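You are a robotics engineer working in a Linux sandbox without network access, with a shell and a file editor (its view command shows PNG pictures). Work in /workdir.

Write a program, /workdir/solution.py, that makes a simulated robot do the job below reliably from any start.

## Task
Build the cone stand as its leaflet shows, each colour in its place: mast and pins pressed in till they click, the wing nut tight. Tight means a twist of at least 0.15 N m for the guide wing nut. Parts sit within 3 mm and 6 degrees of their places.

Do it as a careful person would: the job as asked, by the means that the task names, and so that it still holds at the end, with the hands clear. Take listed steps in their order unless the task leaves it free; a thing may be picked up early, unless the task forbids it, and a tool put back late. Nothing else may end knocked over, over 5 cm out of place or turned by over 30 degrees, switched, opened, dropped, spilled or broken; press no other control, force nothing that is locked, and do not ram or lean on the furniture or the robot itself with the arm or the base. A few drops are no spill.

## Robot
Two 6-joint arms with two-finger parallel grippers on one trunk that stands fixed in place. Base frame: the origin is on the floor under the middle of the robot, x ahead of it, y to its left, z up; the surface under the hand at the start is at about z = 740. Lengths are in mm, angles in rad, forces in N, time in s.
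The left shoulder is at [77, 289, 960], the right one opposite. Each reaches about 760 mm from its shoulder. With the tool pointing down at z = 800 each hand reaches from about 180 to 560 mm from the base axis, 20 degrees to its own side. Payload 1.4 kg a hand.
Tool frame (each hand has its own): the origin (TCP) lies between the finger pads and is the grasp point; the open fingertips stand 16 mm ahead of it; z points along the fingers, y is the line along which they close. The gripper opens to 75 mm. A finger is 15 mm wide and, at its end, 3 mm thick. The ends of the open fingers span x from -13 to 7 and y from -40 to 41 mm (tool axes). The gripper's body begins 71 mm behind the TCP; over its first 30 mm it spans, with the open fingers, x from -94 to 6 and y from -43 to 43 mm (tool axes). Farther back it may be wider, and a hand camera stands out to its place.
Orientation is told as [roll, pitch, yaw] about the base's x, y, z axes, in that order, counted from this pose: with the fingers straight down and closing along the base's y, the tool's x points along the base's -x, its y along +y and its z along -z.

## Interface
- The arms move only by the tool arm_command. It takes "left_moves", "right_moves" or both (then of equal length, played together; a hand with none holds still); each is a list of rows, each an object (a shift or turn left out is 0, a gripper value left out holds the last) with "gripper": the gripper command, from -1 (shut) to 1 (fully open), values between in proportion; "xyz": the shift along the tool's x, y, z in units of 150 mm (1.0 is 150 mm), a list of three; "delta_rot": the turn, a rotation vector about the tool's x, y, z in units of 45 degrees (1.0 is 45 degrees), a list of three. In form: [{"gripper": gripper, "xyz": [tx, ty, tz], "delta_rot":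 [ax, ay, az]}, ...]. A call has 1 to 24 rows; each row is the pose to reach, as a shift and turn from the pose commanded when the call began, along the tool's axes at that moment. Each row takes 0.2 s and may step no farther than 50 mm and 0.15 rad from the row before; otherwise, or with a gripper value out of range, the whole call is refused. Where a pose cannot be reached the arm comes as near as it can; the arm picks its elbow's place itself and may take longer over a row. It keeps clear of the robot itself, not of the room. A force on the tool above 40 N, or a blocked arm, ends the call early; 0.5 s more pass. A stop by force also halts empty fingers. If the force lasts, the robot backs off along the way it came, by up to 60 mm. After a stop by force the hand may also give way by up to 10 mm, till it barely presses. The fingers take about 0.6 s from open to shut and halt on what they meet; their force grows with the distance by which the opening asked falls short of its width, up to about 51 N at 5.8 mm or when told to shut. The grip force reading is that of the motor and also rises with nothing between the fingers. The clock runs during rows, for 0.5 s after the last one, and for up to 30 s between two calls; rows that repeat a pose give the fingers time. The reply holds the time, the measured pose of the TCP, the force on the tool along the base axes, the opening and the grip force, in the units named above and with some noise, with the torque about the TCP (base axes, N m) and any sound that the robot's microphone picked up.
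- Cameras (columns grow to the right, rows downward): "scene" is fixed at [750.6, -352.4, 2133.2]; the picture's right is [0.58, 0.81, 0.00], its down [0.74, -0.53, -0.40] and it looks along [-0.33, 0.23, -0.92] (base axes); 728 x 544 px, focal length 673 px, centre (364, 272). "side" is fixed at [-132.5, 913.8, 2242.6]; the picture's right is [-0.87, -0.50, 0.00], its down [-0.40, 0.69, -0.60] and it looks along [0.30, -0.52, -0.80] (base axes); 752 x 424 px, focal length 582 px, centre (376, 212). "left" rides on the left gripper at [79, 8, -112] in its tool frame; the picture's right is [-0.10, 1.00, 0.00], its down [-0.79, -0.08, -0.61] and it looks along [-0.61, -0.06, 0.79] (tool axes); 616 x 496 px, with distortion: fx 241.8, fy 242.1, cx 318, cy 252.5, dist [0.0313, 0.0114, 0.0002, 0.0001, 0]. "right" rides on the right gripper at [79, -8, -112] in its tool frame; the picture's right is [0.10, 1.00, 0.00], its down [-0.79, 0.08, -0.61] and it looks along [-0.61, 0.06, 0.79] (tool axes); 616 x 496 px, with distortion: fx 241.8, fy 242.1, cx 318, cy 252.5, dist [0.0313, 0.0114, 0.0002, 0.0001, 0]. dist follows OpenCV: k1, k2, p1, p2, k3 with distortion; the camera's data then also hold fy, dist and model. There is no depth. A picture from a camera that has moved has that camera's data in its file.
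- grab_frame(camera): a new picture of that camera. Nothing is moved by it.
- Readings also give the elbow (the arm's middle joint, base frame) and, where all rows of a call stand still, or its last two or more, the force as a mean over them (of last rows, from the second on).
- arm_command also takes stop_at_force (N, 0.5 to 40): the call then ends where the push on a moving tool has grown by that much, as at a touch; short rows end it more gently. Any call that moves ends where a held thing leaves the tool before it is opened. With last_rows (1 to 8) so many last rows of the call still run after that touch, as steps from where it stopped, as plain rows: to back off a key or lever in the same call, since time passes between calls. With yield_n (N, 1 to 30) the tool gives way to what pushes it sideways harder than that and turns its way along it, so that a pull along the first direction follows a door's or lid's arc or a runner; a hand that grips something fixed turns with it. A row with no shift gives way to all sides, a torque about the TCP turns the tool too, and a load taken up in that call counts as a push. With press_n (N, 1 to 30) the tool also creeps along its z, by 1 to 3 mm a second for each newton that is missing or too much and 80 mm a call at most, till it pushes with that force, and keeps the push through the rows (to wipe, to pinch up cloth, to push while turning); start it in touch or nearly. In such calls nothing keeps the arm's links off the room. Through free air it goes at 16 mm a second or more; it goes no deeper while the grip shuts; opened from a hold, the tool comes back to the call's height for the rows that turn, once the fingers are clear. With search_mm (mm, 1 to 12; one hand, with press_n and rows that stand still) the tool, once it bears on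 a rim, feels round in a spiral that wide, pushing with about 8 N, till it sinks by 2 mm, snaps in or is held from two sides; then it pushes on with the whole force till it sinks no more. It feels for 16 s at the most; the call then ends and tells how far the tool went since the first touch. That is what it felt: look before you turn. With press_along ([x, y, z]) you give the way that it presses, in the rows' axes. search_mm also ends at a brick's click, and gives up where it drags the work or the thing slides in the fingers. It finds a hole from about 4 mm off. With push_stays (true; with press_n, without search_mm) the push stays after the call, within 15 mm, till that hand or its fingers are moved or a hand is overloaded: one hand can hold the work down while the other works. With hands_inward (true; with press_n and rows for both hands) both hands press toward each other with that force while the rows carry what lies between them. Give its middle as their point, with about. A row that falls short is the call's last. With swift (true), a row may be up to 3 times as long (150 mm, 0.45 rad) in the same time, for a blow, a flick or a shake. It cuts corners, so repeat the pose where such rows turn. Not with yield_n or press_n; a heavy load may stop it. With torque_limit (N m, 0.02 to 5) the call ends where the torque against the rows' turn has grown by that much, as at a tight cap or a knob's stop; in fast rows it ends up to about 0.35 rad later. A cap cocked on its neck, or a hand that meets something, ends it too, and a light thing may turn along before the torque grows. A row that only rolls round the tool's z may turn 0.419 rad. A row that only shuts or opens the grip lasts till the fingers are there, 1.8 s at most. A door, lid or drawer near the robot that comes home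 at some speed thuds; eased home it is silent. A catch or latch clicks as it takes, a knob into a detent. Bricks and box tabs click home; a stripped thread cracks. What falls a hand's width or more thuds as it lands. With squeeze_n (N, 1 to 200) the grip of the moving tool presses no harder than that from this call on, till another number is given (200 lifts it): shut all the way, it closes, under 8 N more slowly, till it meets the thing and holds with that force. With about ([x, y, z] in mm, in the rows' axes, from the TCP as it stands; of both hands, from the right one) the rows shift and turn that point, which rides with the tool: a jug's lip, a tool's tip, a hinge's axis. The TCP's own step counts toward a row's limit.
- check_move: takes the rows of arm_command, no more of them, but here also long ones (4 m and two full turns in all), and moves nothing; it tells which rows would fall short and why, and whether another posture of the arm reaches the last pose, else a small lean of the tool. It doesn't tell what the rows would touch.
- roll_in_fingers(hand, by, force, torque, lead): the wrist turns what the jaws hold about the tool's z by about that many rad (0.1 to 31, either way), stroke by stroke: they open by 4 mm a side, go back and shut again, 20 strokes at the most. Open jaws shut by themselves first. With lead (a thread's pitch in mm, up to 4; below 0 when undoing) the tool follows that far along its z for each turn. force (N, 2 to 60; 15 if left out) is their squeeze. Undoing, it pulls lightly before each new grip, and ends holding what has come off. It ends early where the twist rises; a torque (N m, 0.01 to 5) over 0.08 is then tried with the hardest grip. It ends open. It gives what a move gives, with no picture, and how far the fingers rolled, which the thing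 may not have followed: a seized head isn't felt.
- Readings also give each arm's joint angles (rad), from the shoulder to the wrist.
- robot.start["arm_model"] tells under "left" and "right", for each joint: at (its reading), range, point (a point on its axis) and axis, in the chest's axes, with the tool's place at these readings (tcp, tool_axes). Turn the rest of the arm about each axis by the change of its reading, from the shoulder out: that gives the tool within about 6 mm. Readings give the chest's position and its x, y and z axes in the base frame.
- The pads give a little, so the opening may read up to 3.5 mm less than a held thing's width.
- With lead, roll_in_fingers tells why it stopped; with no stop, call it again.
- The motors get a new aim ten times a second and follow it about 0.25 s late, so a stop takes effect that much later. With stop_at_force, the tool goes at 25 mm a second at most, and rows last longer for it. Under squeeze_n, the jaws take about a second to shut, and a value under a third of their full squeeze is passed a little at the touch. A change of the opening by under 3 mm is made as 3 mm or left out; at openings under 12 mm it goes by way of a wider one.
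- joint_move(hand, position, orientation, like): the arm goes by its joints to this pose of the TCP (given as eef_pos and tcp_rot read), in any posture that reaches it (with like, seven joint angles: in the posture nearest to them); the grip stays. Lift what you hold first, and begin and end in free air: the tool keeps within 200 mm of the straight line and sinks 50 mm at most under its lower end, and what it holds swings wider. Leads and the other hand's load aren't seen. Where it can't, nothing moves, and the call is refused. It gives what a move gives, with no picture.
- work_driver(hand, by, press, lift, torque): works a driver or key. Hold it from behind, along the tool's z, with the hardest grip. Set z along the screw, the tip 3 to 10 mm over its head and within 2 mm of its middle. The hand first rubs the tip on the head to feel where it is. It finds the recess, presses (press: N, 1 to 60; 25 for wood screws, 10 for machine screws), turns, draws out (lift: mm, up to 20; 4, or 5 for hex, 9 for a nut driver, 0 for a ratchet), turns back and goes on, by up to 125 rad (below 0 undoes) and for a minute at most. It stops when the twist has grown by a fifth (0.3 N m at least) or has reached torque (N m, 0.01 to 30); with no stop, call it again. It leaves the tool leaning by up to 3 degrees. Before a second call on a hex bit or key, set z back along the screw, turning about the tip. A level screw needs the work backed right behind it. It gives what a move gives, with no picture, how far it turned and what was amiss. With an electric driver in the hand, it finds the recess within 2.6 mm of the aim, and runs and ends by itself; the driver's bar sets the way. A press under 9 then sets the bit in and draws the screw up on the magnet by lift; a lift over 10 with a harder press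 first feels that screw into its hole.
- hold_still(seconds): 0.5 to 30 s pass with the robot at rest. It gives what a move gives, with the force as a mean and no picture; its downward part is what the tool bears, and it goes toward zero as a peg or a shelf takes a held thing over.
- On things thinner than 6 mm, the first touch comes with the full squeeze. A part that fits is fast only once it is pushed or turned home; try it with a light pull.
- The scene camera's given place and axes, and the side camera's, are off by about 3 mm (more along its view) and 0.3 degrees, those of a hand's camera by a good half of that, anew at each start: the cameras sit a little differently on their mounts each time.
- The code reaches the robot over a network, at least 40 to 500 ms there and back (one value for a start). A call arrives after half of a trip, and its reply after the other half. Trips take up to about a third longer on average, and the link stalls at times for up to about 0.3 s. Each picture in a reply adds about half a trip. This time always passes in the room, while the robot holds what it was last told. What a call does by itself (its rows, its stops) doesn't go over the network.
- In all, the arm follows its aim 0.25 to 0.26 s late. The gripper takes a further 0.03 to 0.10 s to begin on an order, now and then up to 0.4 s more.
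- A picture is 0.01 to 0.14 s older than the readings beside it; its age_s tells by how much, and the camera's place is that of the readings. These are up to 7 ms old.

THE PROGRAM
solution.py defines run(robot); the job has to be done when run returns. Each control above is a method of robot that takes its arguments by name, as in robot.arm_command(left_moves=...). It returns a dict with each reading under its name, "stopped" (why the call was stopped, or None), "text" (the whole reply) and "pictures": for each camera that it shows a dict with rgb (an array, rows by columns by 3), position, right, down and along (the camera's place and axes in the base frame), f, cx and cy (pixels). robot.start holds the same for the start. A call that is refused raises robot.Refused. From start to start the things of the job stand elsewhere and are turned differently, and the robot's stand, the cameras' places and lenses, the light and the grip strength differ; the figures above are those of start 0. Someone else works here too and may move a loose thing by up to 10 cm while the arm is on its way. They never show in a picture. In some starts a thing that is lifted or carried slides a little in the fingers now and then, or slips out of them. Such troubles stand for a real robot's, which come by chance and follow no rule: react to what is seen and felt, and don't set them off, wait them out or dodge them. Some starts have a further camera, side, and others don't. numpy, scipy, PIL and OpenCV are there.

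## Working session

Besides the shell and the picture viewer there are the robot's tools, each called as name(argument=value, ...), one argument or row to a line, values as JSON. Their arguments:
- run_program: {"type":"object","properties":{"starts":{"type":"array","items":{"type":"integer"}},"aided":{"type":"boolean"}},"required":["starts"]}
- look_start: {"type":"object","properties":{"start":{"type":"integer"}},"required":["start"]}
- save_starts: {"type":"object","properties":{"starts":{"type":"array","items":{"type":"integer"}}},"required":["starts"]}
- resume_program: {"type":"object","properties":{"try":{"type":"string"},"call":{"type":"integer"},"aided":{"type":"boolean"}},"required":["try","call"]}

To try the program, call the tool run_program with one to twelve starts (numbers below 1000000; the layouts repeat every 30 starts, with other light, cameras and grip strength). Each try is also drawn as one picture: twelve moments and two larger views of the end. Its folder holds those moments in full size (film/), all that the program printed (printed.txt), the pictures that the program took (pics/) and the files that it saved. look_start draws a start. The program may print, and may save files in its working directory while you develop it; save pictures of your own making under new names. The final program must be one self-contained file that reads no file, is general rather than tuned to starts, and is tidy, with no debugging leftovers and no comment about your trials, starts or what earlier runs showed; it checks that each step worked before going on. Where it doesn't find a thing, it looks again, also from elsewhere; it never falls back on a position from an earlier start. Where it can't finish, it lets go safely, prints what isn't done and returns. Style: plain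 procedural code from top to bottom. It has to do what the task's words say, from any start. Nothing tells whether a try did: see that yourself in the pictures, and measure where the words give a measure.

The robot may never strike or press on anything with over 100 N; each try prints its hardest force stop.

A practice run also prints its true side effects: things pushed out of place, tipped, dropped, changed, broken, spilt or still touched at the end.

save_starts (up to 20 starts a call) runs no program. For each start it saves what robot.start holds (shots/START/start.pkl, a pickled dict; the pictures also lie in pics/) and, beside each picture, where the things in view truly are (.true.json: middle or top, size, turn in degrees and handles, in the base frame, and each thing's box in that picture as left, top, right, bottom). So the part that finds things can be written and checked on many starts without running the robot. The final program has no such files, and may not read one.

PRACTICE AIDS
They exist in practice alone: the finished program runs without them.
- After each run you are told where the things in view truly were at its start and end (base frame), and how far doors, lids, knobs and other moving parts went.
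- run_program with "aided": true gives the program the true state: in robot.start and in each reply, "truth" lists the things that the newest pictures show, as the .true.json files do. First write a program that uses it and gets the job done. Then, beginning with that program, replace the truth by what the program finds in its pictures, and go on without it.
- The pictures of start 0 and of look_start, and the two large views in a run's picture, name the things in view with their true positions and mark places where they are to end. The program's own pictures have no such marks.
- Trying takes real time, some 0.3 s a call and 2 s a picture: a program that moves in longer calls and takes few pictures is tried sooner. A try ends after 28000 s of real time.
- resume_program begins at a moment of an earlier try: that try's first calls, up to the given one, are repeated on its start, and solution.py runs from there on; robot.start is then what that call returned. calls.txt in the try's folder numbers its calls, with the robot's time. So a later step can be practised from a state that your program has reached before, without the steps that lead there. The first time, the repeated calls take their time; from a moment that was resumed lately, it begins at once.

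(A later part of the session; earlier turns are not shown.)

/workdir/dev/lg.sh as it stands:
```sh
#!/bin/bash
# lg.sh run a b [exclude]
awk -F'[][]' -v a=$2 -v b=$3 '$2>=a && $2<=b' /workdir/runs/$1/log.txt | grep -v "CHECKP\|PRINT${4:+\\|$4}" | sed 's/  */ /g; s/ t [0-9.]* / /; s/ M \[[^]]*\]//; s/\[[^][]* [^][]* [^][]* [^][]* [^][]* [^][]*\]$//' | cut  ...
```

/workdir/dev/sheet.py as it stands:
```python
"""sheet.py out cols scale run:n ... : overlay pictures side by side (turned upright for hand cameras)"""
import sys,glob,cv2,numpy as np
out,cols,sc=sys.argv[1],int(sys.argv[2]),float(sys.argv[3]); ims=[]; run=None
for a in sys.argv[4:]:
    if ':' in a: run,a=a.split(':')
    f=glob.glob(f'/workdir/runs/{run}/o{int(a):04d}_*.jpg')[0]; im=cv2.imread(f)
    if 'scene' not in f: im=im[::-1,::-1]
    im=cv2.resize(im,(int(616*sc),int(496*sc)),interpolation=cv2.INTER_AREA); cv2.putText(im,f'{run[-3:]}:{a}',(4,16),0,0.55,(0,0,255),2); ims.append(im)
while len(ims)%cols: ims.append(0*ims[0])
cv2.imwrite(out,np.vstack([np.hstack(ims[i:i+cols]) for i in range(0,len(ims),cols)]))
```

run_program(
  starts=[121,123,124,126,128,130,131,134,142,145,147,149],
)

```text
start 121: the program ran to its end; ended at 2108 s after 1100 calls; force stops 0; side effects: none; picture: runs/047_start121/film.png
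truly, at the start (base frame, mm): stand base middle [480.0, -98.0, 762.0], turned -89.0 degrees; cone dish middle [228.0, 158.0, 748.0], turned -5.0 degrees; felt pad middle [365.0, -313.0, 760.0], turned -180.0 degrees; cone holder middle [456.0, -352.0, 773.0], turned 3.0 degrees; topstitch cone middle [476.0, 266.0, 798.0], turned -101.0 degrees; cone dish middle [357.0, 126.0, 748.0], turned 170.0 degrees; felt pad middle [365.0, -385.0, 760.0], turned -180.0 degrees; cone holder middle [484.0, -534.0, 765.0], turned -141.0 degrees; topstitch cone middle [624.0, 270.0, 798.0], turned 153.0 degrees; cone dish middle [513.0, 135.0, 748.0], turned -170.0 degrees; felt pad middle [365.0, -457.0, 760.0], turned -180.0 degrees; cone holder middle [285.0, -318.0, 773.0], turned 39.0 degrees; topstitch cone middle [254.0, 267.0, 798.0], turned -134.0 degrees; mast collar middle [230.0, -426.0, 751.0], turned 80.0 degrees; thread guide middle [326.0, -74.0, 758.0], turned -86.0 degrees; brass washer middle [285.0, -385.0, 758.0], turned -180.0 degrees
truly, at the end (base frame, mm): stand base middle [481.0, -98.0, 762.0], turned -89.0 degrees; cone dish middle [452.0, -193.0, 776.0], turned -82.0 degrees; felt pad middle [452.0, -194.0, 774.0], turned 159.0 degrees; cone holder middle [450.0, -98.0, 809.0], turned 36.0 degrees; topstitch cone middle [449.0, -4.0, 834.0], turned -137.0 degrees; cone dish middle [449.0, -3.0, 776.0], turned 157.0 degrees; felt pad middle [449.0, -98.0, 774.0], turned 56.0 degrees; cone holder middle [449.0, -3.0, 809.0], turned -66.0 degrees; topstitch cone middle [450.0, -96.0, 834.0], turned 78.0 degrees; cone dish middle [450.0, -98.0, 776.0], turned 34.0 degrees; felt pad middle [449.0, -3.0, 774.0], turned -118.0 degrees; cone holder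 middle [452.0, -193.0, 809.0], turned 68.0 degrees; topstitch cone middle [454.0, -193.0, 834.0], turned 166.0 degrees; mast collar middle [525.0, -97.0, 792.0], turned 0.0 degrees; thread guide middle [489.0, -98.0, 973.0], turned -89.0 degrees; brass washer middle [526.0, -97.0, 980.0], turned -111.0 degrees
gold: the gold has moved
nut: the nut was missed by the fingers
nut: the nut was missed by the fingers
nut: the nut was missed by the fingers
The cone stand is built.

start 123: the program ran to its end; ended at 2038 s after 1276 calls; force stops 0; side effects: none; picture: runs/047_start123/film.png
truly, at the start (base frame, mm): stand base middle [429.0, -93.0, 762.0], turned -93.0 degrees; cone dish middle [218.0, 126.0, 748.0], turned -180.0 degrees; felt pad middle [315.0, -313.0, 760.0], turned 180.0 degrees; cone holder middle [179.0, -462.0, 770.0], turned 10.0 degrees; topstitch cone middle [405.0, 239.0, 798.0], turned -74.0 degrees; cone dish middle [328.0, 125.0, 748.0], turned -168.0 degrees; felt pad middle [315.0, -385.0, 760.0], turned 180.0 degrees; cone holder middle [290.0, -237.0, 765.0], turned -116.0 degrees; topstitch cone middle [586.0, 243.0, 798.0], turned 143.0 degrees; cone dish middle [449.0, 134.0, 748.0], turned -172.0 degrees; felt pad middle [315.0, -457.0, 760.0], turned 180.0 degrees; cone holder middle [391.0, -481.0, 773.0], turned -79.0 degrees; topstitch cone middle [281.0, 239.0, 798.0], turned 165.0 degrees; mast collar middle [629.0, -419.0, 747.0], turned -117.0 degrees; thread guide middle [279.0, -81.0, 758.0], turned -91.0 degrees; brass washer middle [235.0, -385.0, 758.0], turned 180.0 degrees
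truly, at the end (base frame, mm): stand base middle [430.0, -93.0, 762.0], turned -93.0 degrees; cone dish middle [395.0, -186.0, 776.0], turned 168.0 degrees; felt pad middle [404.0, 2.0, 774.0], turned 178.0 degrees; cone holder middle [395.0, -187.0, 809.0], turned 65.0 degrees; topstitch cone middle [403.0, 3.0, 834.0], turned -94.0 degrees; cone dish middle [404.0, 3.0, 776.0], turned 145.0 degrees; felt pad middle [396.0, -186.0, 774.0], turned -107.0 degrees; cone holder middle [399.0, -92.0, 809.0], turned -93.0 degrees; topstitch cone middle [398.0, -92.0, 834.0], turned 82.0 degrees; cone dish middle [399.0, -91.0, 776.0], turned 156.0 degrees; felt pad middle [398.0, -91.0, 774.0], turned -92.0 degrees; cone holder middle [404.0, 3.0, 809.0], turned -23.0 degrees; topstitch cone middle [394.0, -187.0, 834.0], turned 119.0 degrees; mast collar middle [475.0, -96.0, 792.0], turned 177.0 degrees; thread guide middle [439.0, -94.0, 973.0], turned -93.0 degrees; brass washer middle [474.0, -96.0, 980.0], turned -159.0 degrees
collar: the collar does not go into its place
holder: the holder is not where it was
The cone stand is built.

start 124: the program ran to its end; ended at 1913 s after 1114 calls; force stops 0; side effects: none; picture: runs/047_start124/film.png
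truly, at the start (base frame, mm): stand base middle [579.0, -135.0, 762.0], turned -89.0 degrees; cone dish middle [378.0, 108.0, 748.0], turned -111.0 degrees; felt pad middle [460.0, -344.0, 760.0], turned -179.0 degrees; cone holder middle [342.0, -365.0, 773.0], turned 98.0 degrees; topstitch cone middle [526.0, 200.0, 798.0], turned -38.0 degrees; cone dish middle [518.0, 87.0, 748.0], turned -179.0 degrees; felt pad middle [461.0, -416.0, 760.0], turned -179.0 degrees; cone holder middle [528.0, -400.0, 773.0], turned 3.0 degrees; topstitch cone middle [699.0, 236.0, 798.0], turned -16.0 degrees; cone dish middle [630.0, 90.0, 748.0], turned 175.0 degrees; felt pad middle [463.0, -488.0, 760.0], turned -179.0 degrees; cone holder middle [505.0, -570.0, 765.0], turned -155.0 degrees; topstitch cone middle [337.0, 242.0, 798.0], turned -15.0 degrees; mast collar middle [391.0, -300.0, 752.0], turned 50.0 degrees; thread guide middle [430.0, -144.0, 758.0], turned -93.0 degrees; brass washer middle [381.0, -417.0, 758.0], turned -179.0 degrees
truly, at the end (base frame, mm): stand base middle [579.0, -135.0, 762.0], turned -89.0 degrees; cone dish middle [548.0, -41.0, 776.0], turned -142.0 degrees; felt pad middle [549.0, -41.0, 774.0], turned -129.0 degrees; cone holder middle [548.0, -135.0, 809.0], turned 130.0 degrees; topstitch cone middle [548.0, -40.0, 834.0], turned -66.0 degrees; cone dish middle [548.0, -135.0, 776.0], turned 157.0 degrees; felt pad middle [550.0, -230.0, 774.0], turned -149.0 degrees; cone holder middle [548.0, -40.0, 809.0], turned 47.0 degrees; topstitch cone middle [548.0, -136.0, 834.0], turned -67.0 degrees; cone dish middle [550.0, -230.0, 776.0], turned 159.0 degrees; felt pad middle [550.0, -136.0, 774.0], turned -149.0 degrees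; cone holder middle [550.0, -230.0, 809.0], turned -103.0 degrees; topstitch cone middle [550.0, -229.0, 834.0], turned -75.0 degrees; mast collar middle [623.0, -134.0, 792.0], turned 1.0 degrees; thread guide middle [588.0, -134.0, 973.0], turned -90.0 degrees; brass washer middle [624.0, -135.0, 980.0], turned -167.0 degrees
collar: the collar is not where it was
collar: the collar is not where it was
collar: the collar is not where it was
nut: the nut was missed by the fingers
The cone stand is built.

start 126: the program ran to its end; ended at 1716 s after 1046 calls; force stops 0; side effects: none; picture: runs/047_start126/film.png
truly, at the start (base frame, mm): stand base middle [573.0, 83.0, 762.0], turned -91.0 degrees; cone dish middle [381.0, 305.0, 748.0], turned 8.0 degrees; felt pad middle [465.0, -113.0, 760.0], turned 180.0 degrees; cone holder middle [735.0, -201.0, 765.0], turned 34.0 degrees; topstitch cone middle [521.0, 431.0, 798.0], turned 30.0 degrees; cone dish middle [493.0, 294.0, 748.0], turned -179.0 degrees; felt pad middle [465.0, -185.0, 760.0], turned 180.0 degrees; cone holder middle [479.0, -348.0, 765.0], turned -43.0 degrees; topstitch cone middle [638.0, 453.0, 798.0], turned -137.0 degrees; cone dish middle [617.0, 328.0, 748.0], turned 0.0 degrees; felt pad middle [465.0, -257.0, 760.0], turned 180.0 degrees; cone holder middle [552.0, -310.0, 769.0], turned 21.0 degrees; topstitch cone middle [395.0, 434.0, 798.0], turned 163.0 degrees; mast collar middle [406.0, -83.0, 755.0], turned -173.0 degrees; thread guide middle [418.0, 116.0, 758.0], turned -87.0 degrees; brass washer middle [385.0, -185.0, 758.0], turned 180.0 degrees
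truly, at the end (base frame, mm): stand base middle [573.0, 83.0, 762.0], turned -91.0 degrees; cone dish middle [545.0, 179.0, 776.0], turned -8.0 degrees; felt pad middle [543.0, 85.0, 774.0], turned -130.0 degrees; cone holder middle [543.0, 84.0, 809.0], turned 80.0 degrees; topstitch cone middle [543.0, 179.0, 834.0], turned 4.0 degrees; cone dish middle [542.0, -11.0, 776.0], turned 147.0 degrees; felt pad middle [545.0, 179.0, 774.0], turned -151.0 degrees; cone holder middle [545.0, 179.0, 809.0], turned 4.0 degrees; topstitch cone middle [543.0, 83.0, 834.0], turned 177.0 degrees; cone dish middle [543.0, 84.0, 776.0], turned -36.0 degrees; felt pad middle [543.0, -11.0, 774.0], turned -150.0 degrees; cone holder middle [542.0, -11.0, 809.0], turned 143.0 degrees; topstitch cone middle [542.0, -11.0, 835.0], turned 109.0 degrees; mast collar middle [619.0, 83.0, 792.0], turned 179.0 degrees; thread guide middle [582.0, 83.0, 973.0], turned -91.0 degrees; brass washer middle [618.0, 82.0, 980.0], turned -125.0 degrees
The cone stand is built.

start 128: the program ran to its end; ended at 1896 s after 1095 calls; force stops 0; side effects: none; picture: runs/047_start128/film.png
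truly, at the start (base frame, mm): stand base middle [531.0, 75.0, 762.0], turned -90.0 degrees; cone dish middle [356.0, 225.0, 748.0], turned -100.0 degrees; felt pad middle [415.0, -163.0, 760.0], turned 180.0 degrees; cone holder middle [491.0, -138.0, 773.0], turned 40.0 degrees; topstitch cone middle [460.0, 341.0, 798.0], turned -177.0 degrees; cone dish middle [722.0, 317.0, 748.0], turned 56.0 degrees; felt pad middle [415.0, -235.0, 760.0], turned 180.0 degrees; cone holder middle [501.0, -270.0, 773.0], turned 120.0 degrees; topstitch cone middle [524.0, 427.0, 798.0], turned -69.0 degrees; cone dish middle [585.0, 307.0, 748.0], turned 160.0 degrees; felt pad middle [415.0, -307.0, 760.0], turned 180.0 degrees; cone holder middle [630.0, -303.0, 765.0], turned -14.0 degrees; topstitch cone middle [352.0, 402.0, 798.0], turned -105.0 degrees; mast collar middle [330.0, -377.0, 747.0], turned -15.0 degrees; thread guide middle [365.0, 51.0, 758.0], turned -89.0 degrees; brass washer middle [335.0, -235.0, 758.0], turned 180.0 degrees
truly, at the end (base frame, mm): stand base middle [531.0, 75.0, 762.0], turned -90.0 degrees; cone dish middle [502.0, 170.0, 776.0], turned -106.0 degrees; felt pad middle [500.0, 75.0, 774.0], turned -146.0 degrees; cone holder middle [501.0, 169.0, 809.0], turned 61.0 degrees; topstitch cone middle [503.0, 169.0, 834.0], turned 156.0 degrees; cone dish middle [501.0, -20.0, 776.0], turned 25.0 degrees; felt pad middle [502.0, 170.0, 774.0], turned -135.0 degrees; cone holder middle [501.0, 75.0, 809.0], turned 163.0 degrees; topstitch cone middle [500.0, 75.0, 834.0], turned -144.0 degrees; cone dish middle [501.0, 75.0, 776.0], turned 115.0 degrees; felt pad middle [501.0, -20.0, 774.0], turned 178.0 degrees; cone holder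 middle [501.0, -21.0, 809.0], turned 11.0 degrees; topstitch cone middle [500.0, -21.0, 834.0], turned -152.0 degrees; mast collar middle [575.0, 75.0, 792.0], turned 89.0 degrees; thread guide middle [540.0, 74.0, 973.0], turned -90.0 degrees; brass washer middle [576.0, 74.0, 980.0], turned -116.0 degrees
The cone stand is built.

start 130: the program ran to its end; ended at 2850 s after 1434 calls; force stops 0; side effects: none; picture: runs/047_start130/film.png
truly, at the start (base frame, mm): stand base middle [531.0, -119.0, 762.0], turned -91.0 degrees; cone dish middle [335.0, 79.0, 748.0], turned -172.0 degrees; felt pad middle [415.0, -313.0, 760.0], turned 180.0 degrees; cone holder middle [678.0, -409.0, 765.0], turned 174.0 degrees; topstitch cone middle [388.0, 278.0, 798.0], turned -91.0 degrees; cone dish middle [450.0, 105.0, 748.0], turned 179.0 degrees; felt pad middle [415.0, -385.0, 760.0], turned 180.0 degrees; cone holder middle [310.0, -261.0, 769.0], turned 110.0 degrees; topstitch cone middle [765.0, 165.0, 798.0], turned -2.0 degrees; cone dish middle [555.0, 145.0, 748.0], turned -91.0 degrees; felt pad middle [415.0, -457.0, 760.0], turned 180.0 degrees; cone holder middle [488.0, -344.0, 773.0], turned -172.0 degrees; topstitch cone middle [331.0, 200.0, 798.0], turned 2.0 degrees; mast collar middle [399.0, -539.0, 747.0], turned 91.0 degrees; thread guide middle [383.0, -99.0, 758.0], turned -87.0 degrees; brass washer middle [335.0, -385.0, 758.0], turned 180.0 degrees
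truly, at the end (base frame, mm): stand base middle [531.0, -119.0, 762.0], turned -91.0 degrees; cone dish middle [502.0, -23.0, 776.0], turned 158.0 degrees; felt pad middle [500.0, -117.0, 774.0], turned -150.0 degrees; cone holder middle [500.0, -118.0, 809.0], turned -147.0 degrees; topstitch cone middle [502.0, -23.0, 834.0], turned -123.0 degrees; cone dish middle [500.0, -118.0, 776.0], turned 164.0 degrees; felt pad middle [499.0, -213.0, 774.0], turned -150.0 degrees; cone holder middle [499.0, -213.0, 809.0], turned 39.0 degrees; topstitch cone middle [499.0, -119.0, 834.0], turned -5.0 degrees; cone dish middle [499.0, -213.0, 776.0], turned -110.0 degrees; felt pad middle [502.0, -22.0, 774.0], turned -105.0 degrees; cone holder middle [501.0, -23.0, 809.0], turned -131.0 degrees; topstitch cone middle [498.0, -213.0, 834.0], turned -58.0 degrees; mast collar middle [575.0, -119.0, 792.0], turned 88.0 degrees; thread guide middle [540.0, -117.0, 970.0], turned -93.0 degrees; brass washer middle [659.0, -137.0, 741.0], turned 2.0 degrees
blue: the blue cone stands off the middle
guide: the guide has left the fingers
washer: the washer has not come to rest in its place
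washer: no washer is to be seen
washer: no washer is to be seen
washer: no washer is to be seen
washer: no washer is to be seen
washer: no washer is to be seen
washer: no washer is to be seen
washer: no washer is to be seen
Not done: the washer is not in its place, and the steps after it are left out.

start 131: the program ran to its end; ended at 481 s after 276 calls; force stops 0; side effects: none; picture: runs/047_start131/film.png
truly, at the start (base frame, mm): stand base middle [426.0, 81.0, 762.0], turned -90.0 degrees; cone dish middle [235.0, 289.0, 748.0], turned 118.0 degrees; felt pad middle [315.0, -113.0, 760.0], turned 180.0 degrees; cone holder middle [239.0, -241.0, 773.0], turned -17.0 degrees; topstitch cone middle [352.0, 449.0, 798.0], turned -1.0 degrees; cone dish middle [353.0, 349.0, 748.0], turned -177.0 degrees; felt pad middle [315.0, -185.0, 760.0], turned 180.0 degrees; cone holder middle [593.0, -233.0, 765.0], turned 154.0 degrees; topstitch cone middle [497.0, 460.0, 798.0], turned 94.0 degrees; cone dish middle [470.0, 338.0, 748.0], turned -175.0 degrees; felt pad middle [315.0, -257.0, 760.0], turned 180.0 degrees; cone holder middle [561.0, -156.0, 765.0], turned 25.0 degrees; topstitch cone middle [222.0, 461.0, 798.0], turned -59.0 degrees; mast collar middle [211.0, -139.0, 755.0], turned -67.0 degrees; thread guide middle [289.0, 64.0, 758.0], turned -92.0 degrees; brass washer middle [235.0, -185.0, 758.0], turned 180.0 degrees
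truly, at the end (base frame, mm): stand base middle [426.0, 81.0, 762.0], turned -90.0 degrees; cone dish middle [235.0, 289.0, 748.0], turned 118.0 degrees; felt pad middle [315.0, -113.0, 760.0], turned 180.0 degrees; cone holder middle [239.0, -241.0, 773.0], turned -17.0 degrees; topstitch cone middle [352.0, 449.0, 798.0], turned -1.0 degrees; cone dish middle [353.0, 349.0, 748.0], turned -177.0 degrees; felt pad middle [315.0, -185.0, 760.0], turned 180.0 degrees; cone holder middle [593.0, -233.0, 765.0], turned 154.0 degrees; topstitch cone middle [497.0, 460.0, 798.0], turned 94.0 degrees; cone dish middle [470.0, 338.0, 748.0], turned -175.0 degrees; felt pad middle [315.0, -257.0, 760.0], turned 180.0 degrees; cone holder middle [561.0, -156.0, 765.0], turned 25.0 degrees; topstitch cone middle [222.0, 461.0, 798.0], turned -59.0 degrees; mast collar middle [211.0, -139.0, 755.0], turned -67.0 degrees; thread guide middle [289.0, 64.0, 758.0], turned -92.0 degrees; brass washer middle [235.0, -185.0, 758.0], turned 180.0 degrees
mast: the mast has given way in the fingers
mast: the mast has given way in the fingers
mast: the mast has given way in the fingers
mast: the mast has given way in the fingers
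mast: the mast has given way in the fingers
mast: the mast has given way in the fingers
mast: the mast has given way in the fingers
mast: the mast has given way in the fingers
Not done: the mast is not in its place, and the steps after it are left out.

start 134: the program ran to its end; ended at 1906 s after 1077 calls; force stops 0; side effects: none; picture: runs/047_start134/film.png
truly, at the start (base frame, mm): stand base middle [493.0, -103.0, 762.0], turned -87.0 degrees; cone dish middle [295.0, 147.0, 748.0], turned -179.0 degrees; felt pad middle [365.0, -313.0, 760.0], turned 180.0 degrees; cone holder middle [257.0, -511.0, 769.0], turned 87.0 degrees; topstitch cone middle [384.0, 247.0, 798.0], turned -78.0 degrees; cone dish middle [408.0, 119.0, 748.0], turned 165.0 degrees; felt pad middle [365.0, -385.0, 760.0], turned 180.0 degrees; cone holder middle [254.0, -228.0, 765.0], turned 96.0 degrees; topstitch cone middle [549.0, 228.0, 798.0], turned -97.0 degrees; cone dish middle [530.0, 110.0, 748.0], turned 174.0 degrees; felt pad middle [365.0, -457.0, 760.0], turned 180.0 degrees; cone holder middle [653.0, -375.0, 765.0], turned -62.0 degrees; topstitch cone middle [282.0, 243.0, 798.0], turned 176.0 degrees; mast collar middle [488.0, -427.0, 755.0], turned 131.0 degrees; thread guide middle [354.0, -141.0, 755.0], turned 89.0 degrees; brass washer middle [285.0, -385.0, 758.0], turned 180.0 degrees
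truly, at the end (base frame, mm): stand base middle [493.0, -103.0, 762.0], turned -88.0 degrees; cone dish middle [463.0, -105.0, 776.0], turned 147.0 degrees; felt pad middle [458.0, -11.0, 774.0], turned -146.0 degrees; cone holder middle [463.0, -105.0, 809.0], turned -154.0 degrees; topstitch cone middle [460.0, -11.0, 834.0], turned -96.0 degrees; cone dish middle [467.0, -199.0, 776.0], turned 126.0 degrees; felt pad middle [461.0, -105.0, 774.0], turned -132.0 degrees; cone holder middle [459.0, -10.0, 809.0], turned 122.0 degrees; topstitch cone middle [462.0, -106.0, 834.0], turned -139.0 degrees; cone dish middle [458.0, -10.0, 776.0], turned 146.0 degrees; felt pad middle [469.0, -199.0, 774.0], turned -132.0 degrees; cone holder middle [467.0, -200.0, 809.0], turned -42.0 degrees; topstitch cone middle [466.0, -201.0, 834.0], turned 131.0 degrees; mast collar middle [537.0, -101.0, 792.0], turned -178.0 degrees; thread guide middle [502.0, -103.0, 973.0], turned -88.0 degrees; brass washer middle [538.0, -102.0, 980.0], turned -116.0 degrees
nut: the nut was missed by the fingers
nut: the nut was missed by the fingers
The cone stand is built.

start 142: the program ran to its end; ended at 2312 s after 1181 calls; force stops 0; side effects: none; picture: runs/047_start142/film.png
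truly, at the start (base frame, mm): stand base middle [588.0, -38.0, 762.0], turned -93.0 degrees; cone dish middle [375.0, 137.0, 748.0], turned 130.0 degrees; felt pad middle [465.0, -263.0, 760.0], turned 180.0 degrees; cone holder middle [552.0, -263.0, 773.0], turned 180.0 degrees; topstitch cone middle [486.0, 296.0, 798.0], turned -64.0 degrees; cone dish middle [498.0, 179.0, 748.0], turned -179.0 degrees; felt pad middle [465.0, -335.0, 760.0], turned 180.0 degrees; cone holder middle [323.0, -351.0, 769.0], turned 165.0 degrees; topstitch cone middle [716.0, 320.0, 798.0], turned -58.0 degrees; cone dish middle [608.0, 192.0, 748.0], turned -90.0 degrees; felt pad middle [465.0, -407.0, 760.0], turned 180.0 degrees; cone holder middle [734.0, -416.0, 765.0], turned 149.0 degrees; topstitch cone middle [381.0, 280.0, 798.0], turned 115.0 degrees; mast collar middle [567.0, -489.0, 747.0], turned -131.0 degrees; thread guide middle [432.0, -76.0, 758.0], turned -94.0 degrees; brass washer middle [385.0, -335.0, 758.0], turned 180.0 degrees
truly, at the end (base frame, mm): stand base middle [588.0, -38.0, 762.0], turned -93.0 degrees; cone dish middle [563.0, 59.0, 776.0], turned 126.0 degrees; felt pad middle [562.0, 59.0, 774.0], turned -151.0 degrees; cone holder middle [563.0, 59.0, 809.0], turned -153.0 degrees; topstitch cone middle [561.0, 59.0, 834.0], turned -95.0 degrees; cone dish middle [559.0, -37.0, 776.0], turned 158.0 degrees; felt pad middle [559.0, -36.0, 774.0], turned -122.0 degrees; cone holder middle [554.0, -131.0, 809.0], turned -146.0 degrees; topstitch cone middle [558.0, -36.0, 834.0], turned -89.0 degrees; cone dish middle [554.0, -132.0, 776.0], turned -139.0 degrees; felt pad middle [555.0, -131.0, 774.0], turned -168.0 degrees;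 cone holder middle [558.0, -37.0, 809.0], turned 173.0 degrees; topstitch cone middle [555.0, -131.0, 834.0], turned 55.0 degrees; mast collar middle [633.0, -41.0, 792.0], turned -95.0 degrees; thread guide middle [598.0, -39.0, 973.0], turned -93.0 degrees; brass washer middle [633.0, -41.0, 980.0], turned -63.0 degrees
holder: the holder has moved
white: the hand does not get to the white
nut: the nut has left the fingers
The cone stand is built.

start 145: the program ran to its end; ended at 641 s after 267 calls; force stops 0; side effects: none; picture: runs/047_start145/film.png
truly, at the start (base frame, mm): stand base middle [431.0, 20.0, 762.0], turned -88.0 degrees; cone dish middle [217.0, 187.0, 748.0], turned -86.0 degrees; felt pad middle [315.0, -213.0, 760.0], turned 180.0 degrees; cone holder middle [404.0, -276.0, 773.0], turned 130.0 degrees; topstitch cone middle [233.0, 291.0, 798.0], turned 80.0 degrees; cone dish middle [358.0, 236.0, 748.0], turned -164.0 degrees; felt pad middle [315.0, -285.0, 760.0], turned 180.0 degrees; cone holder middle [396.0, -424.0, 765.0], turned 107.0 degrees; topstitch cone middle [580.0, 316.0, 798.0], turned 88.0 degrees; cone dish middle [471.0, 230.0, 748.0], turned 180.0 degrees; felt pad middle [315.0, -357.0, 760.0], turned 180.0 degrees; cone holder middle [619.0, -326.0, 765.0], turned 152.0 degrees; topstitch cone middle [409.0, 354.0, 798.0], turned 83.0 degrees; mast collar middle [217.0, -412.0, 747.0], turned -108.0 degrees; thread guide middle [283.0, 19.0, 756.0], turned 92.0 degrees; brass washer middle [235.0, -285.0, 758.0], turned 180.0 degrees
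truly, at the end (base frame, mm): stand base middle [431.0, 20.0, 762.0], turned -88.0 degrees; cone dish middle [217.0, 187.0, 748.0], turned -86.0 degrees; felt pad middle [315.0, -213.0, 760.0], turned 180.0 degrees; cone holder middle [404.0, -276.0, 773.0], turned 130.0 degrees; topstitch cone middle [233.0, 291.0, 798.0], turned 80.0 degrees; cone dish middle [358.0, 236.0, 748.0], turned -164.0 degrees; felt pad middle [315.0, -285.0, 760.0], turned 180.0 degrees; cone holder middle [396.0, -424.0, 765.0], turned 107.0 degrees; topstitch cone middle [580.0, 316.0, 798.0], turned 88.0 degrees; cone dish middle [471.0, 230.0, 748.0], turned 180.0 degrees; felt pad middle [315.0, -357.0, 760.0], turned 180.0 degrees; cone holder middle [619.0, -326.0, 765.0], turned 152.0 degrees; topstitch cone middle [409.0, 354.0, 798.0], turned 83.0 degrees; mast collar middle [217.0, -412.0, 747.0], turned -108.0 degrees; thread guide middle [286.0, 23.0, 754.0], turned 91.0 degrees; brass washer middle [235.0, -285.0, 758.0], turned 180.0 degrees
mast: the mast is not where it was
mast: the mast is not where it was
mast: the mast is not where it was
mast: the hand does not get to the mast
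mast: the mast is not where it was
mast: the mast was missed by the fingers
mast: the hand does not get to the mast
mast: the mast is not where it was
Not done: the mast is not in its place, and the steps after it are left out.

start 147: the program ran to its end; ended at 2021 s after 1187 calls; force stops 0; side effects: none; picture: runs/047_start147/film.png
truly, at the start (base frame, mm): stand base middle [439.0, -96.0, 762.0], turned -89.0 degrees; cone dish middle [227.0, 140.0, 748.0], turned 164.0 degrees; felt pad middle [315.0, -313.0, 760.0], turned 180.0 degrees; cone holder middle [220.0, -264.0, 770.0], turned 176.0 degrees; topstitch cone middle [423.0, 241.0, 798.0], turned 158.0 degrees; cone dish middle [354.0, 118.0, 748.0], turned -173.0 degrees; felt pad middle [315.0, -385.0, 760.0], turned 180.0 degrees; cone holder middle [401.0, -451.0, 773.0], turned 91.0 degrees; topstitch cone middle [607.0, 214.0, 798.0], turned 171.0 degrees; cone dish middle [471.0, 118.0, 748.0], turned -169.0 degrees; felt pad middle [315.0, -457.0, 760.0], turned 180.0 degrees; cone holder middle [428.0, -517.0, 765.0], turned -90.0 degrees; topstitch cone middle [267.0, 253.0, 798.0], turned 175.0 degrees; mast collar middle [296.0, -242.0, 747.0], turned 49.0 degrees; thread guide middle [300.0, -97.0, 753.0], turned -87.0 degrees; brass washer middle [235.0, -385.0, 758.0], turned 180.0 degrees
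truly, at the end (base frame, mm): stand base middle [439.0, -96.0, 762.0], turned -89.0 degrees; cone dish middle [411.0, -191.0, 776.0], turned 57.0 degrees; felt pad middle [411.0, -191.0, 774.0], turned -178.0 degrees; cone holder middle [411.0, -192.0, 809.0], turned 162.0 degrees; topstitch cone middle [406.0, -1.0, 834.0], turned 132.0 degrees; cone dish middle [408.0, -2.0, 776.0], turned 178.0 degrees; felt pad middle [410.0, -96.0, 774.0], turned -105.0 degrees; cone holder middle [408.0, -1.0, 809.0], turned 144.0 degrees; topstitch cone middle [408.0, -97.0, 834.0], turned 115.0 degrees; cone dish middle [409.0, -97.0, 776.0], turned 180.0 degrees; felt pad middle [409.0, -1.0, 774.0], turned -164.0 degrees; cone holder middle [409.0, -96.0, 809.0], turned -50.0 degrees; topstitch cone middle [410.0, -192.0, 834.0], turned 119.0 degrees; mast collar middle [484.0, -96.0, 792.0], turned 0.0 degrees; thread guide middle [448.0, -96.0, 973.0], turned -89.0 degrees; brass washer middle [484.0, -96.0, 980.0], turned -107.0 degrees
blue: the blue cone stands off the middle
nut: no good grip on the nut
nut: the nut was missed by the fingers
nut: the nut was missed by the fingers
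nut: the nut has left the fingers
The cone stand is built.

start 149: the program ran to its end; ended at 703 s after 342 calls; force stops 0; side effects: none; picture: runs/047_start149/film.png
truly, at the start (base frame, mm): stand base middle [534.0, -116.0, 762.0], turned -92.0 degrees; cone dish middle [403.0, 107.0, 748.0], turned -77.0 degrees; felt pad middle [415.0, -313.0, 760.0], turned 180.0 degrees; cone holder middle [687.0, -399.0, 765.0], turned 99.0 degrees; topstitch cone middle [461.0, 221.0, 798.0], turned 180.0 degrees; cone dish middle [758.0, 233.0, 748.0], turned -99.0 degrees; felt pad middle [415.0, -385.0, 760.0], turned 180.0 degrees; cone holder middle [315.0, -325.0, 773.0], turned 126.0 degrees; topstitch cone middle [546.0, 236.0, 798.0], turned -169.0 degrees; cone dish middle [548.0, 108.0, 748.0], turned 15.0 degrees; felt pad middle [415.0, -457.0, 760.0], turned 180.0 degrees; cone holder middle [513.0, -409.0, 773.0], turned -12.0 degrees; topstitch cone middle [332.0, 261.0, 798.0], turned 112.0 degrees; mast collar middle [545.0, -513.0, 747.0], turned -47.0 degrees; thread guide middle [382.0, -77.0, 758.0], turned -82.0 degrees; brass washer middle [335.0, -385.0, 758.0], turned 180.0 degrees
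truly, at the end (base frame, mm): stand base middle [534.0, -116.0, 762.0], turned -92.0 degrees; cone dish middle [507.0, -19.0, 776.0], turned -95.0 degrees; felt pad middle [415.0, -313.0, 760.0], turned 180.0 degrees; cone holder middle [687.0, -399.0, 765.0], turned 99.0 degrees; topstitch cone middle [461.0, 221.0, 798.0], turned 180.0 degrees; cone dish middle [758.0, 233.0, 748.0], turned -99.0 degrees; felt pad middle [415.0, -385.0, 760.0], turned 180.0 degrees; cone holder middle [315.0, -325.0, 773.0], turned 126.0 degrees; topstitch cone middle [546.0, 236.0, 798.0], turned -169.0 degrees; cone dish middle [504.0, -115.0, 776.0], turned -16.0 degrees; felt pad middle [415.0, -457.0, 760.0], turned 180.0 degrees; cone holder middle [513.0, -409.0, 773.0], turned -12.0 degrees; topstitch cone middle [332.0, 261.0, 798.0], turned 112.0 degrees; mast collar middle [579.0, -117.0, 792.0], turned -1.0 degrees; thread guide middle [382.0, -77.0, 758.0], turned -82.0 degrees; brass washer middle [335.0, -385.0, 758.0], turned 180.0 degrees
dish: no free way for the left arm
dish: no free way for the left arm
dish: no free way for the left arm
dish: no free way for the left arm
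dish: no free way for the left arm
dish: no free way for the left arm
dish: no free way for the left arm
dish: no free way for the left arm
Not done: the dish is not in its place, and the steps after it are left out.
```

```bash
cd /workdir; cp -r src old/src_047; W=150 dev/lg.sh 047_start131 17 100 " off " | cut -c1-140 | head -120
```

```text
[17] fit right 
[17] STEP mast
[18] fit scene 
[19] r 7 [238.6, -35.3, 817.3] F [-1.6, -3.1, 0.4] w 75.0 0.0
[20] fit right mast:0.22/212 hold:0.04/41 dish:0.27/69 coll:0.13/74
[21] r 17 [314.3, -392.9, 1146.3] F [0.2, 2.6, -2.8] w 75.0 0.0
[22] l 14 [265.6, 176.9, 806.7] F [0.5, 1.5, 1.5] w 75.0 0.1
[23] fit left 
[23] ENDS 0.15@0 0.14@-21
[23] PLAN mast ('right', 63, '2.6', '[208.2 96.6 763.8] [164. 0.1 -92.1]')
[24] l 14 [309.4, 390.5, 1140.7] F [1.7, -2.3, -2.1] w 75.0 0.0
[25] r 12 [416.3, -118.5, 1018.1] F [-0.1, 0.0, 1.5] w 27.6 0.1
[26] r 12 [212.5, 106.0, 809.4] F [-0.2, -0.9, 0.0] w 27.6 0.1
[27] fit right mast:0.77/154 dish:0.54/54 dish:0.47/8
[27] moved [-0.4 0.6 -0.1] [-0. -0.1 0.1] 
[28] r 4 [207.4, 111.5, 787.9] F [-0.3, -0.4, 2.1] w 27.6 0.0
[29] fit right mast:0.76/149
[29] moved [-0.4 0.7 -0.1] [-0.1 -0.1 0.1] 
[30] r 3 [202.0, 110.6, 774.3] F [1.1, 0.7, 1.1] w 27.6 0.0
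[31] r 1 {'squeeze_n': 200} [201.3, 110.6, 773.8] F [0.0, -0.9, 1.5] w 9.3 53.0
[32] r 11 [203.5, 110.3, 815.0] F [-0.2, -0.7, -3.3] w 9.3 52.6
[33] fit right mast:0.67/76
[33] in hand [ 0.6 -0.2 1.1] [ 0.1 -0.2 0.1] 
[34] r 15 [393.0, 160.0, 979.4] F [2.8, 8.2, -0.4] w 9.3 52.8
[35] r 15 [456.8, 83.0, 962.5] F [-0.8, 1.8, 2.1] w 9.3 52.3
[36] fit right mast:0.68/77
[36] in hand [ 0.7 -0.1 1. ] [ 0.1 -0.3 0.1] 
[36] rel [-0.03 -2.56 50.66] 
[37] r 3 [454.9, 85.1, 953.9] F [0.6, 0.4, -0.1] w 9.3 52.4
[38] fit right mast:0.68/77
[38] in hand [ 0.9 -0.1 1. ] [ 0.1 -0.6 0. ] 
[38] rel [ 0.11 0.12 41.91] 
[39] r 2 [454.3, 85.9, 952.2] F [0.3, -0.5, 0.6] w 9.3 53.1
[40] fit right mast:0.69/76
[40] in hand [ 1. -0.1 1. ] [ 0. -0.8 0. ] 
[41] l 12 [434.3, 288.7, 1018.2] F [-5.9, -1.9, -3.4] w 75.0 0.1
[42] l 11 [468.5, 168.6, 898.0] F [-4.7, -0.3, 0.2] w 75.0 0.1
[43] fit left mast:0.70/89 coll:0.44/59 wash:0.46/12
[43] in hand [ 1.4 -0.1 0.4] [ 0. -0.4 0. ] 
[44] r 2 [456.3, 83.5, 951.4] F [-0.4, 0.8, 1.0] w 9.3 52.7
[45] r 2 [457.1, 82.3, 950.1] F [-2.4, -4.6, 0.9] w 9.3 53.2
[46] r 2 [456.7, 83.9, 952.0] F [-1.6, -2.3, -0.3] w 9.3 52.9
[47] r 3 [456.4, 84.9, 947.3] F [-1.2, -1.7, 1.3] w 9.3 52.8
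[47] sink [ 0.06 0.8 34.03]
[48] r 3 [456.6, 84.7, 943.8] F [-1.6, -3.6, 0.9] w 9.3 53.5
[48] sink [-0.05 0.34 30.53]
[49] r 5 [456.8, 84.6, 930.8] F [0.4, -1.1, 1.3] w 9.3 53.0
[49] sink [ 1.28 0.53 17.57]
[50] r 4 [457.4, 84.2, 922.3] F [-0.8, -1.3, 1.2] w 9.3 52.5
[50] sink [ 0.85 -0.67 9.02]
[51] r 3 [457.5, 83.8, 920.5] F [-1.9, -2.1, 2.2] w 9.3 53.3
[52] r 7 [456.6, 84.7, 910.1] F [0.2, 0.3, 3.8] w 9.3 52.9
[53] r 7 [456.8, 84.8, 912.9] F [-1.2, -1.9, -1.4] w 9.3 52.8
[53] sink [-1.52 -1.78 -1.29]
[54] l 12 [415.3, 311.2, 1041.9] F [3.8, -0.1, 3.1] w 75.0 0.1
[55] l 11 [309.8, 391.0, 1143.7] F [2.3, -0.1, 2.4] w 75.0 0.1
[56] r 11 [456.9, 85.6, 907.4] F [0.3, -0.5, 11.2] w 9.3 53.4
[57] r 5 [456.5, 86.8, 905.2] F [-0.1, -1.1, 15.4] w 9.3 53.2
[58] r 5 [455.9, 87.7, 901.8] F [-0.7, -1.7, 19.3] w 9.3 53.4
[59] r 5 [455.4, 88.4, 897.3] F [-0.6, -1.5, 22.0] w 9.3 53.1
[60] r 18 [458.5, 88.7, 912.3] F [-1.3, -2.7, 2.1] w 9.3 52.5
[61] r 11 [460.1, 86.5, 960.8] F [-0.8, 0.2, -3.6] w 9.3 53.5
[62] fit right mast:0.63/76
[62] in hand [ 1.4 -0. 0.5] [ 0.1 -0.4 0. ] 
[62] TROUBLE the mast has given way in the fingers 
[63] r 12 [523.1, 127.6, 998.4] F [-0.1, 0.5, 1.6] w 9.3 53.0
[64] r 11 [466.0, 73.8, 965.2] F [0.5, 1.2, 0.9] w 9.3 52.9
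[65] fit right mast:0.68/77
[65] in hand [ 1.4 -0. 0.1] [ 0. -0.5 0. ] 
[65] rel [-1.63 4.58 54.33] 
[66] r 4 [465.3, 72.4, 950.5] F [1.4, 0.5, 0.0] w 9.3 52.9
[67] r 2 [465.0, 71.9, 950.8] F [-0.7, 0.4, -3.5] w 9.3 53.2
[68] r 2 [466.6, 72.5, 957.8] F [0.0, 0.2, -2.2] w 9.3 52.9
[69] r 2 [466.4, 72.4, 955.5] F [-3.5, -1.4, -1.4] w 9.3 53.2
[70] fit right mast:0.68/77
[70] in hand [ 1.5 -0. -0.2] [ 0. -0.5 -0. ] 
[70] rel [-1.02 -0.15 44.17] 
[71] r 3 [467.5, 73.0, 956.0] F [0.7, 0.6, 1.0] w 9.3 52.7
[72] r 3 [466.8, 72.7, 949.0] F [0.6, 0.0, 0.5] w 9.3 53.4
[73] fit right mast:0.66/77
[73] in hand [ 1.7 -0.1 -0.4] [ 0. -0.5 0. ] 
[74] l 14 [411.6, 139.4, 895.8] F [2.1, -0.4, 1.4] w 75.0 0.1
[75] fit left mast:0.80/140
[75] in hand [ 1.3 -0.1 -0.1] [-0.2 -0.4 -0.1] 
[76] r 2 [466.1, 71.7, 946.4] F [3.0, 2.6, -2.0] w 9.3 53.6
[77] r 2 [466.1, 72.4, 952.4] F [3.9, 1.7, -2.8] w 9.3 53.4
[78] r 2 [465.6, 71.4, 950.9] F [3.8, 1.8, -1.8] w 9.3 52.8
[79] r 3 [464.7, 72.0, 942.8] F [-4.6, -2.1, 1.1] w 9.3 53.5
[79] sink [-1.94 -0.2 31.75]
[80] r 3 [465.1, 73.2, 937.7] F [-1.6, -0.3, 1.3] w 9.3 53.5
[80] sink [-1.31 -0.16 26.51]
[81] r 5 [464.8, 73.5, 922.7] F [-3.2, -1.5, 1.0] w 9.3 53.1
[81] sink [-1.53 -0.71 11.52]
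[82] r 4 [465.8, 72.7, 914.0] F [-1.6, -0.6, 2.1] w 9.3 53.3
[82] sink [-1.15 0.2 2.63]
[83] l 14 [314.4, 388.6, 1143.1] F [1.2, -1.5, -2.9] w 75.0 0.0
[84] r 10 [464.4, 72.4, 907.5] F [-1.3, 0.3, 10.6] w 9.3 52.8
[85] r 5 [464.5, 72.9, 905.7] F [0.0, 1.0, 15.3] w 9.3 53.3
[86] r 5 [463.6, 73.1, 902.8] F [-0.6, -0.2, 20.1] w 9.3 53.0
[87] r 5 [463.2, 73.1, 897.7] F [-0.7, -1.1, 23.1] w 9.3 52.6
[88] r 17 [467.9, 74.5, 911.5] F [0.7, -0.3, 1.6] w 9.3 52.5
[89] r 11 [467.9, 72.8, 956.2] F [-1.1, -1.0, -3.8] w 9.3 53.8
[90] fit right mast:0.71/77
[90] in hand [ 1.3 -0.1 -0.4] [-0.3 -0.5 -0.1] 
[90] TROUBLE the mast has given way in the fingers 
[91] r 2 [466.3, 73.8, 966.2] F [4.5, 0.9, -1.9] w 9.3 52.5
[92] fit right mast:0.68/76
[92] in hand [ 1.4 -0.1 -0.7] [-0.3 -0.5 -0.1] 
[92] rel [ 1.52 0.25 54.61] 
[93] r 4 [465.4, 75.1, 954.7] F [1.6, 0.1, 1.1] w 9.3 53.0
[94] fit right mast:0.67/77
[94] in hand [ 1.4 -0.1 -0.9] [-0.3 -0.5 -0.1] 
[94] rel [ 1.83 1.6 43.92] 
[95] r 3 [463.0, 74.3, 949.6] F [0.5, -0.4, 1.1] w 9.3 52.7
[96] r 2 [463.7, 72.7, 945.6] F [-3.3, -1.5, 0.9] w 9.3 52.7
[97] r 2 [464.3, 73.4, 950.3] F [-3.3, -1.2, 0.0] w 9.3 52.7
[98] r 2 [464.0, 73.9, 949.8] F [-2.7, -1.2, -2.3] w 9.3 53.7
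[99] fit right mast:0.68/77
[99] in hand [ 1.6 -0.2 -1.1] [-0.3 -0.5 -0.1] 
[100] l 14 [407.2, 137.5, 899.2] F [1.0, 1.2, 2.9] w 75.0 0.0
```

```bash
cd /workdir; python3 dev/sheet.py /tmp/s.png 3 0.85 047_start131:20 047_start131:23 047_start131:27 047_start131:43 047_start131:75 047_start131:17; W=200 dev/lg.sh 047_start131 1 17 | cut -c1-200; grep "\[20\]\|\[27\]\|\[17\]" runs/047_start131/log.txt | cut -c1-300
```

```text
[1] l 12 [319.4, 358.6, 1144.7] F [1.1, -0.9, 1.4] w 75.0 0.1
[2] l 11 [107.4, 563.9, 1142.8] F [1.5, -1.9, -3.1] w 75.0 0.1
[3] r 20 [106.2, -562.7, 1148.4] F [2.2, -1.3, 4.5] w 75.0 0.0
[4] fit scene base:0.89/239
[4] fit scene 
[4] fit scene 
[4] fit scene boar:0.87/237
[4] fit scene rack:0.74/238
[4] fit scene mast:0.80/114
[4] fit scene guid:0.88/193
[4] fit scene hold:0.87/34
[4] fit scene hold:0.86/35
[4] fit scene hold:0.86/47
[4] fit scene dish:0.90/83
[4] fit scene dish:0.90/81
[4] fit scene dish:0.89/85
[4] fit scene gold:0.66/78
[4] fit scene blue:0.65/87
[4] fit scene whit:0.69/83
[4] fit scene coll:0.58/40
[5] l 20 [405.4, 297.3, 962.8] F [-4.6, -1.3, -1.3] w 75.0 0.1
[6] fit left 
[7] l 6 [435.2, 245.1, 873.7] F [1.5, -0.1, 1.2] w 75.0 0.1
[8] fit left 
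[9] l 14 [244.3, 175.5, 888.9] F [3.3, -1.2, 0.9] w 75.0 0.1
[10] fit left mast:0.33/155
[11] l 12 [309.5, 390.0, 1143.9] F [-0.4, -0.1, -4.5] w 75.0 0.1
[12] r 20 [406.6, -145.5, 964.1] F [-5.7, -0.6, -2.2] w 75.0 0.0
[13] fit right mast:0.37/24 hold:0.00/6 coll:0.20/100
[14] r 9 [405.6, -109.6, 869.8] F [-1.4, -1.2, 0.2] w 75.0 0.1
[15] fit right 
[16] r 16 [250.3, -31.7, 893.9] F [2.4, 2.6, 0.5] w 75.0 0.1
[17] fit right 
[17] STEP mast
[17]   fit right 
[17] CHECKPOINT survey cpu 19 wall 118 MB 210
[17] STEP mast
[20]   fit right mast:0.22/212 hold:0.04/41 dish:0.27/69 coll:0.13/74
[27]   fit right mast:0.77/154 dish:0.54/54 dish:0.47/8
[27] moved [-0.4  0.6 -0.1] [-0.  -0.1  0.1] [0.56 0.69 0.87 0.2  0.18 0.22]
```

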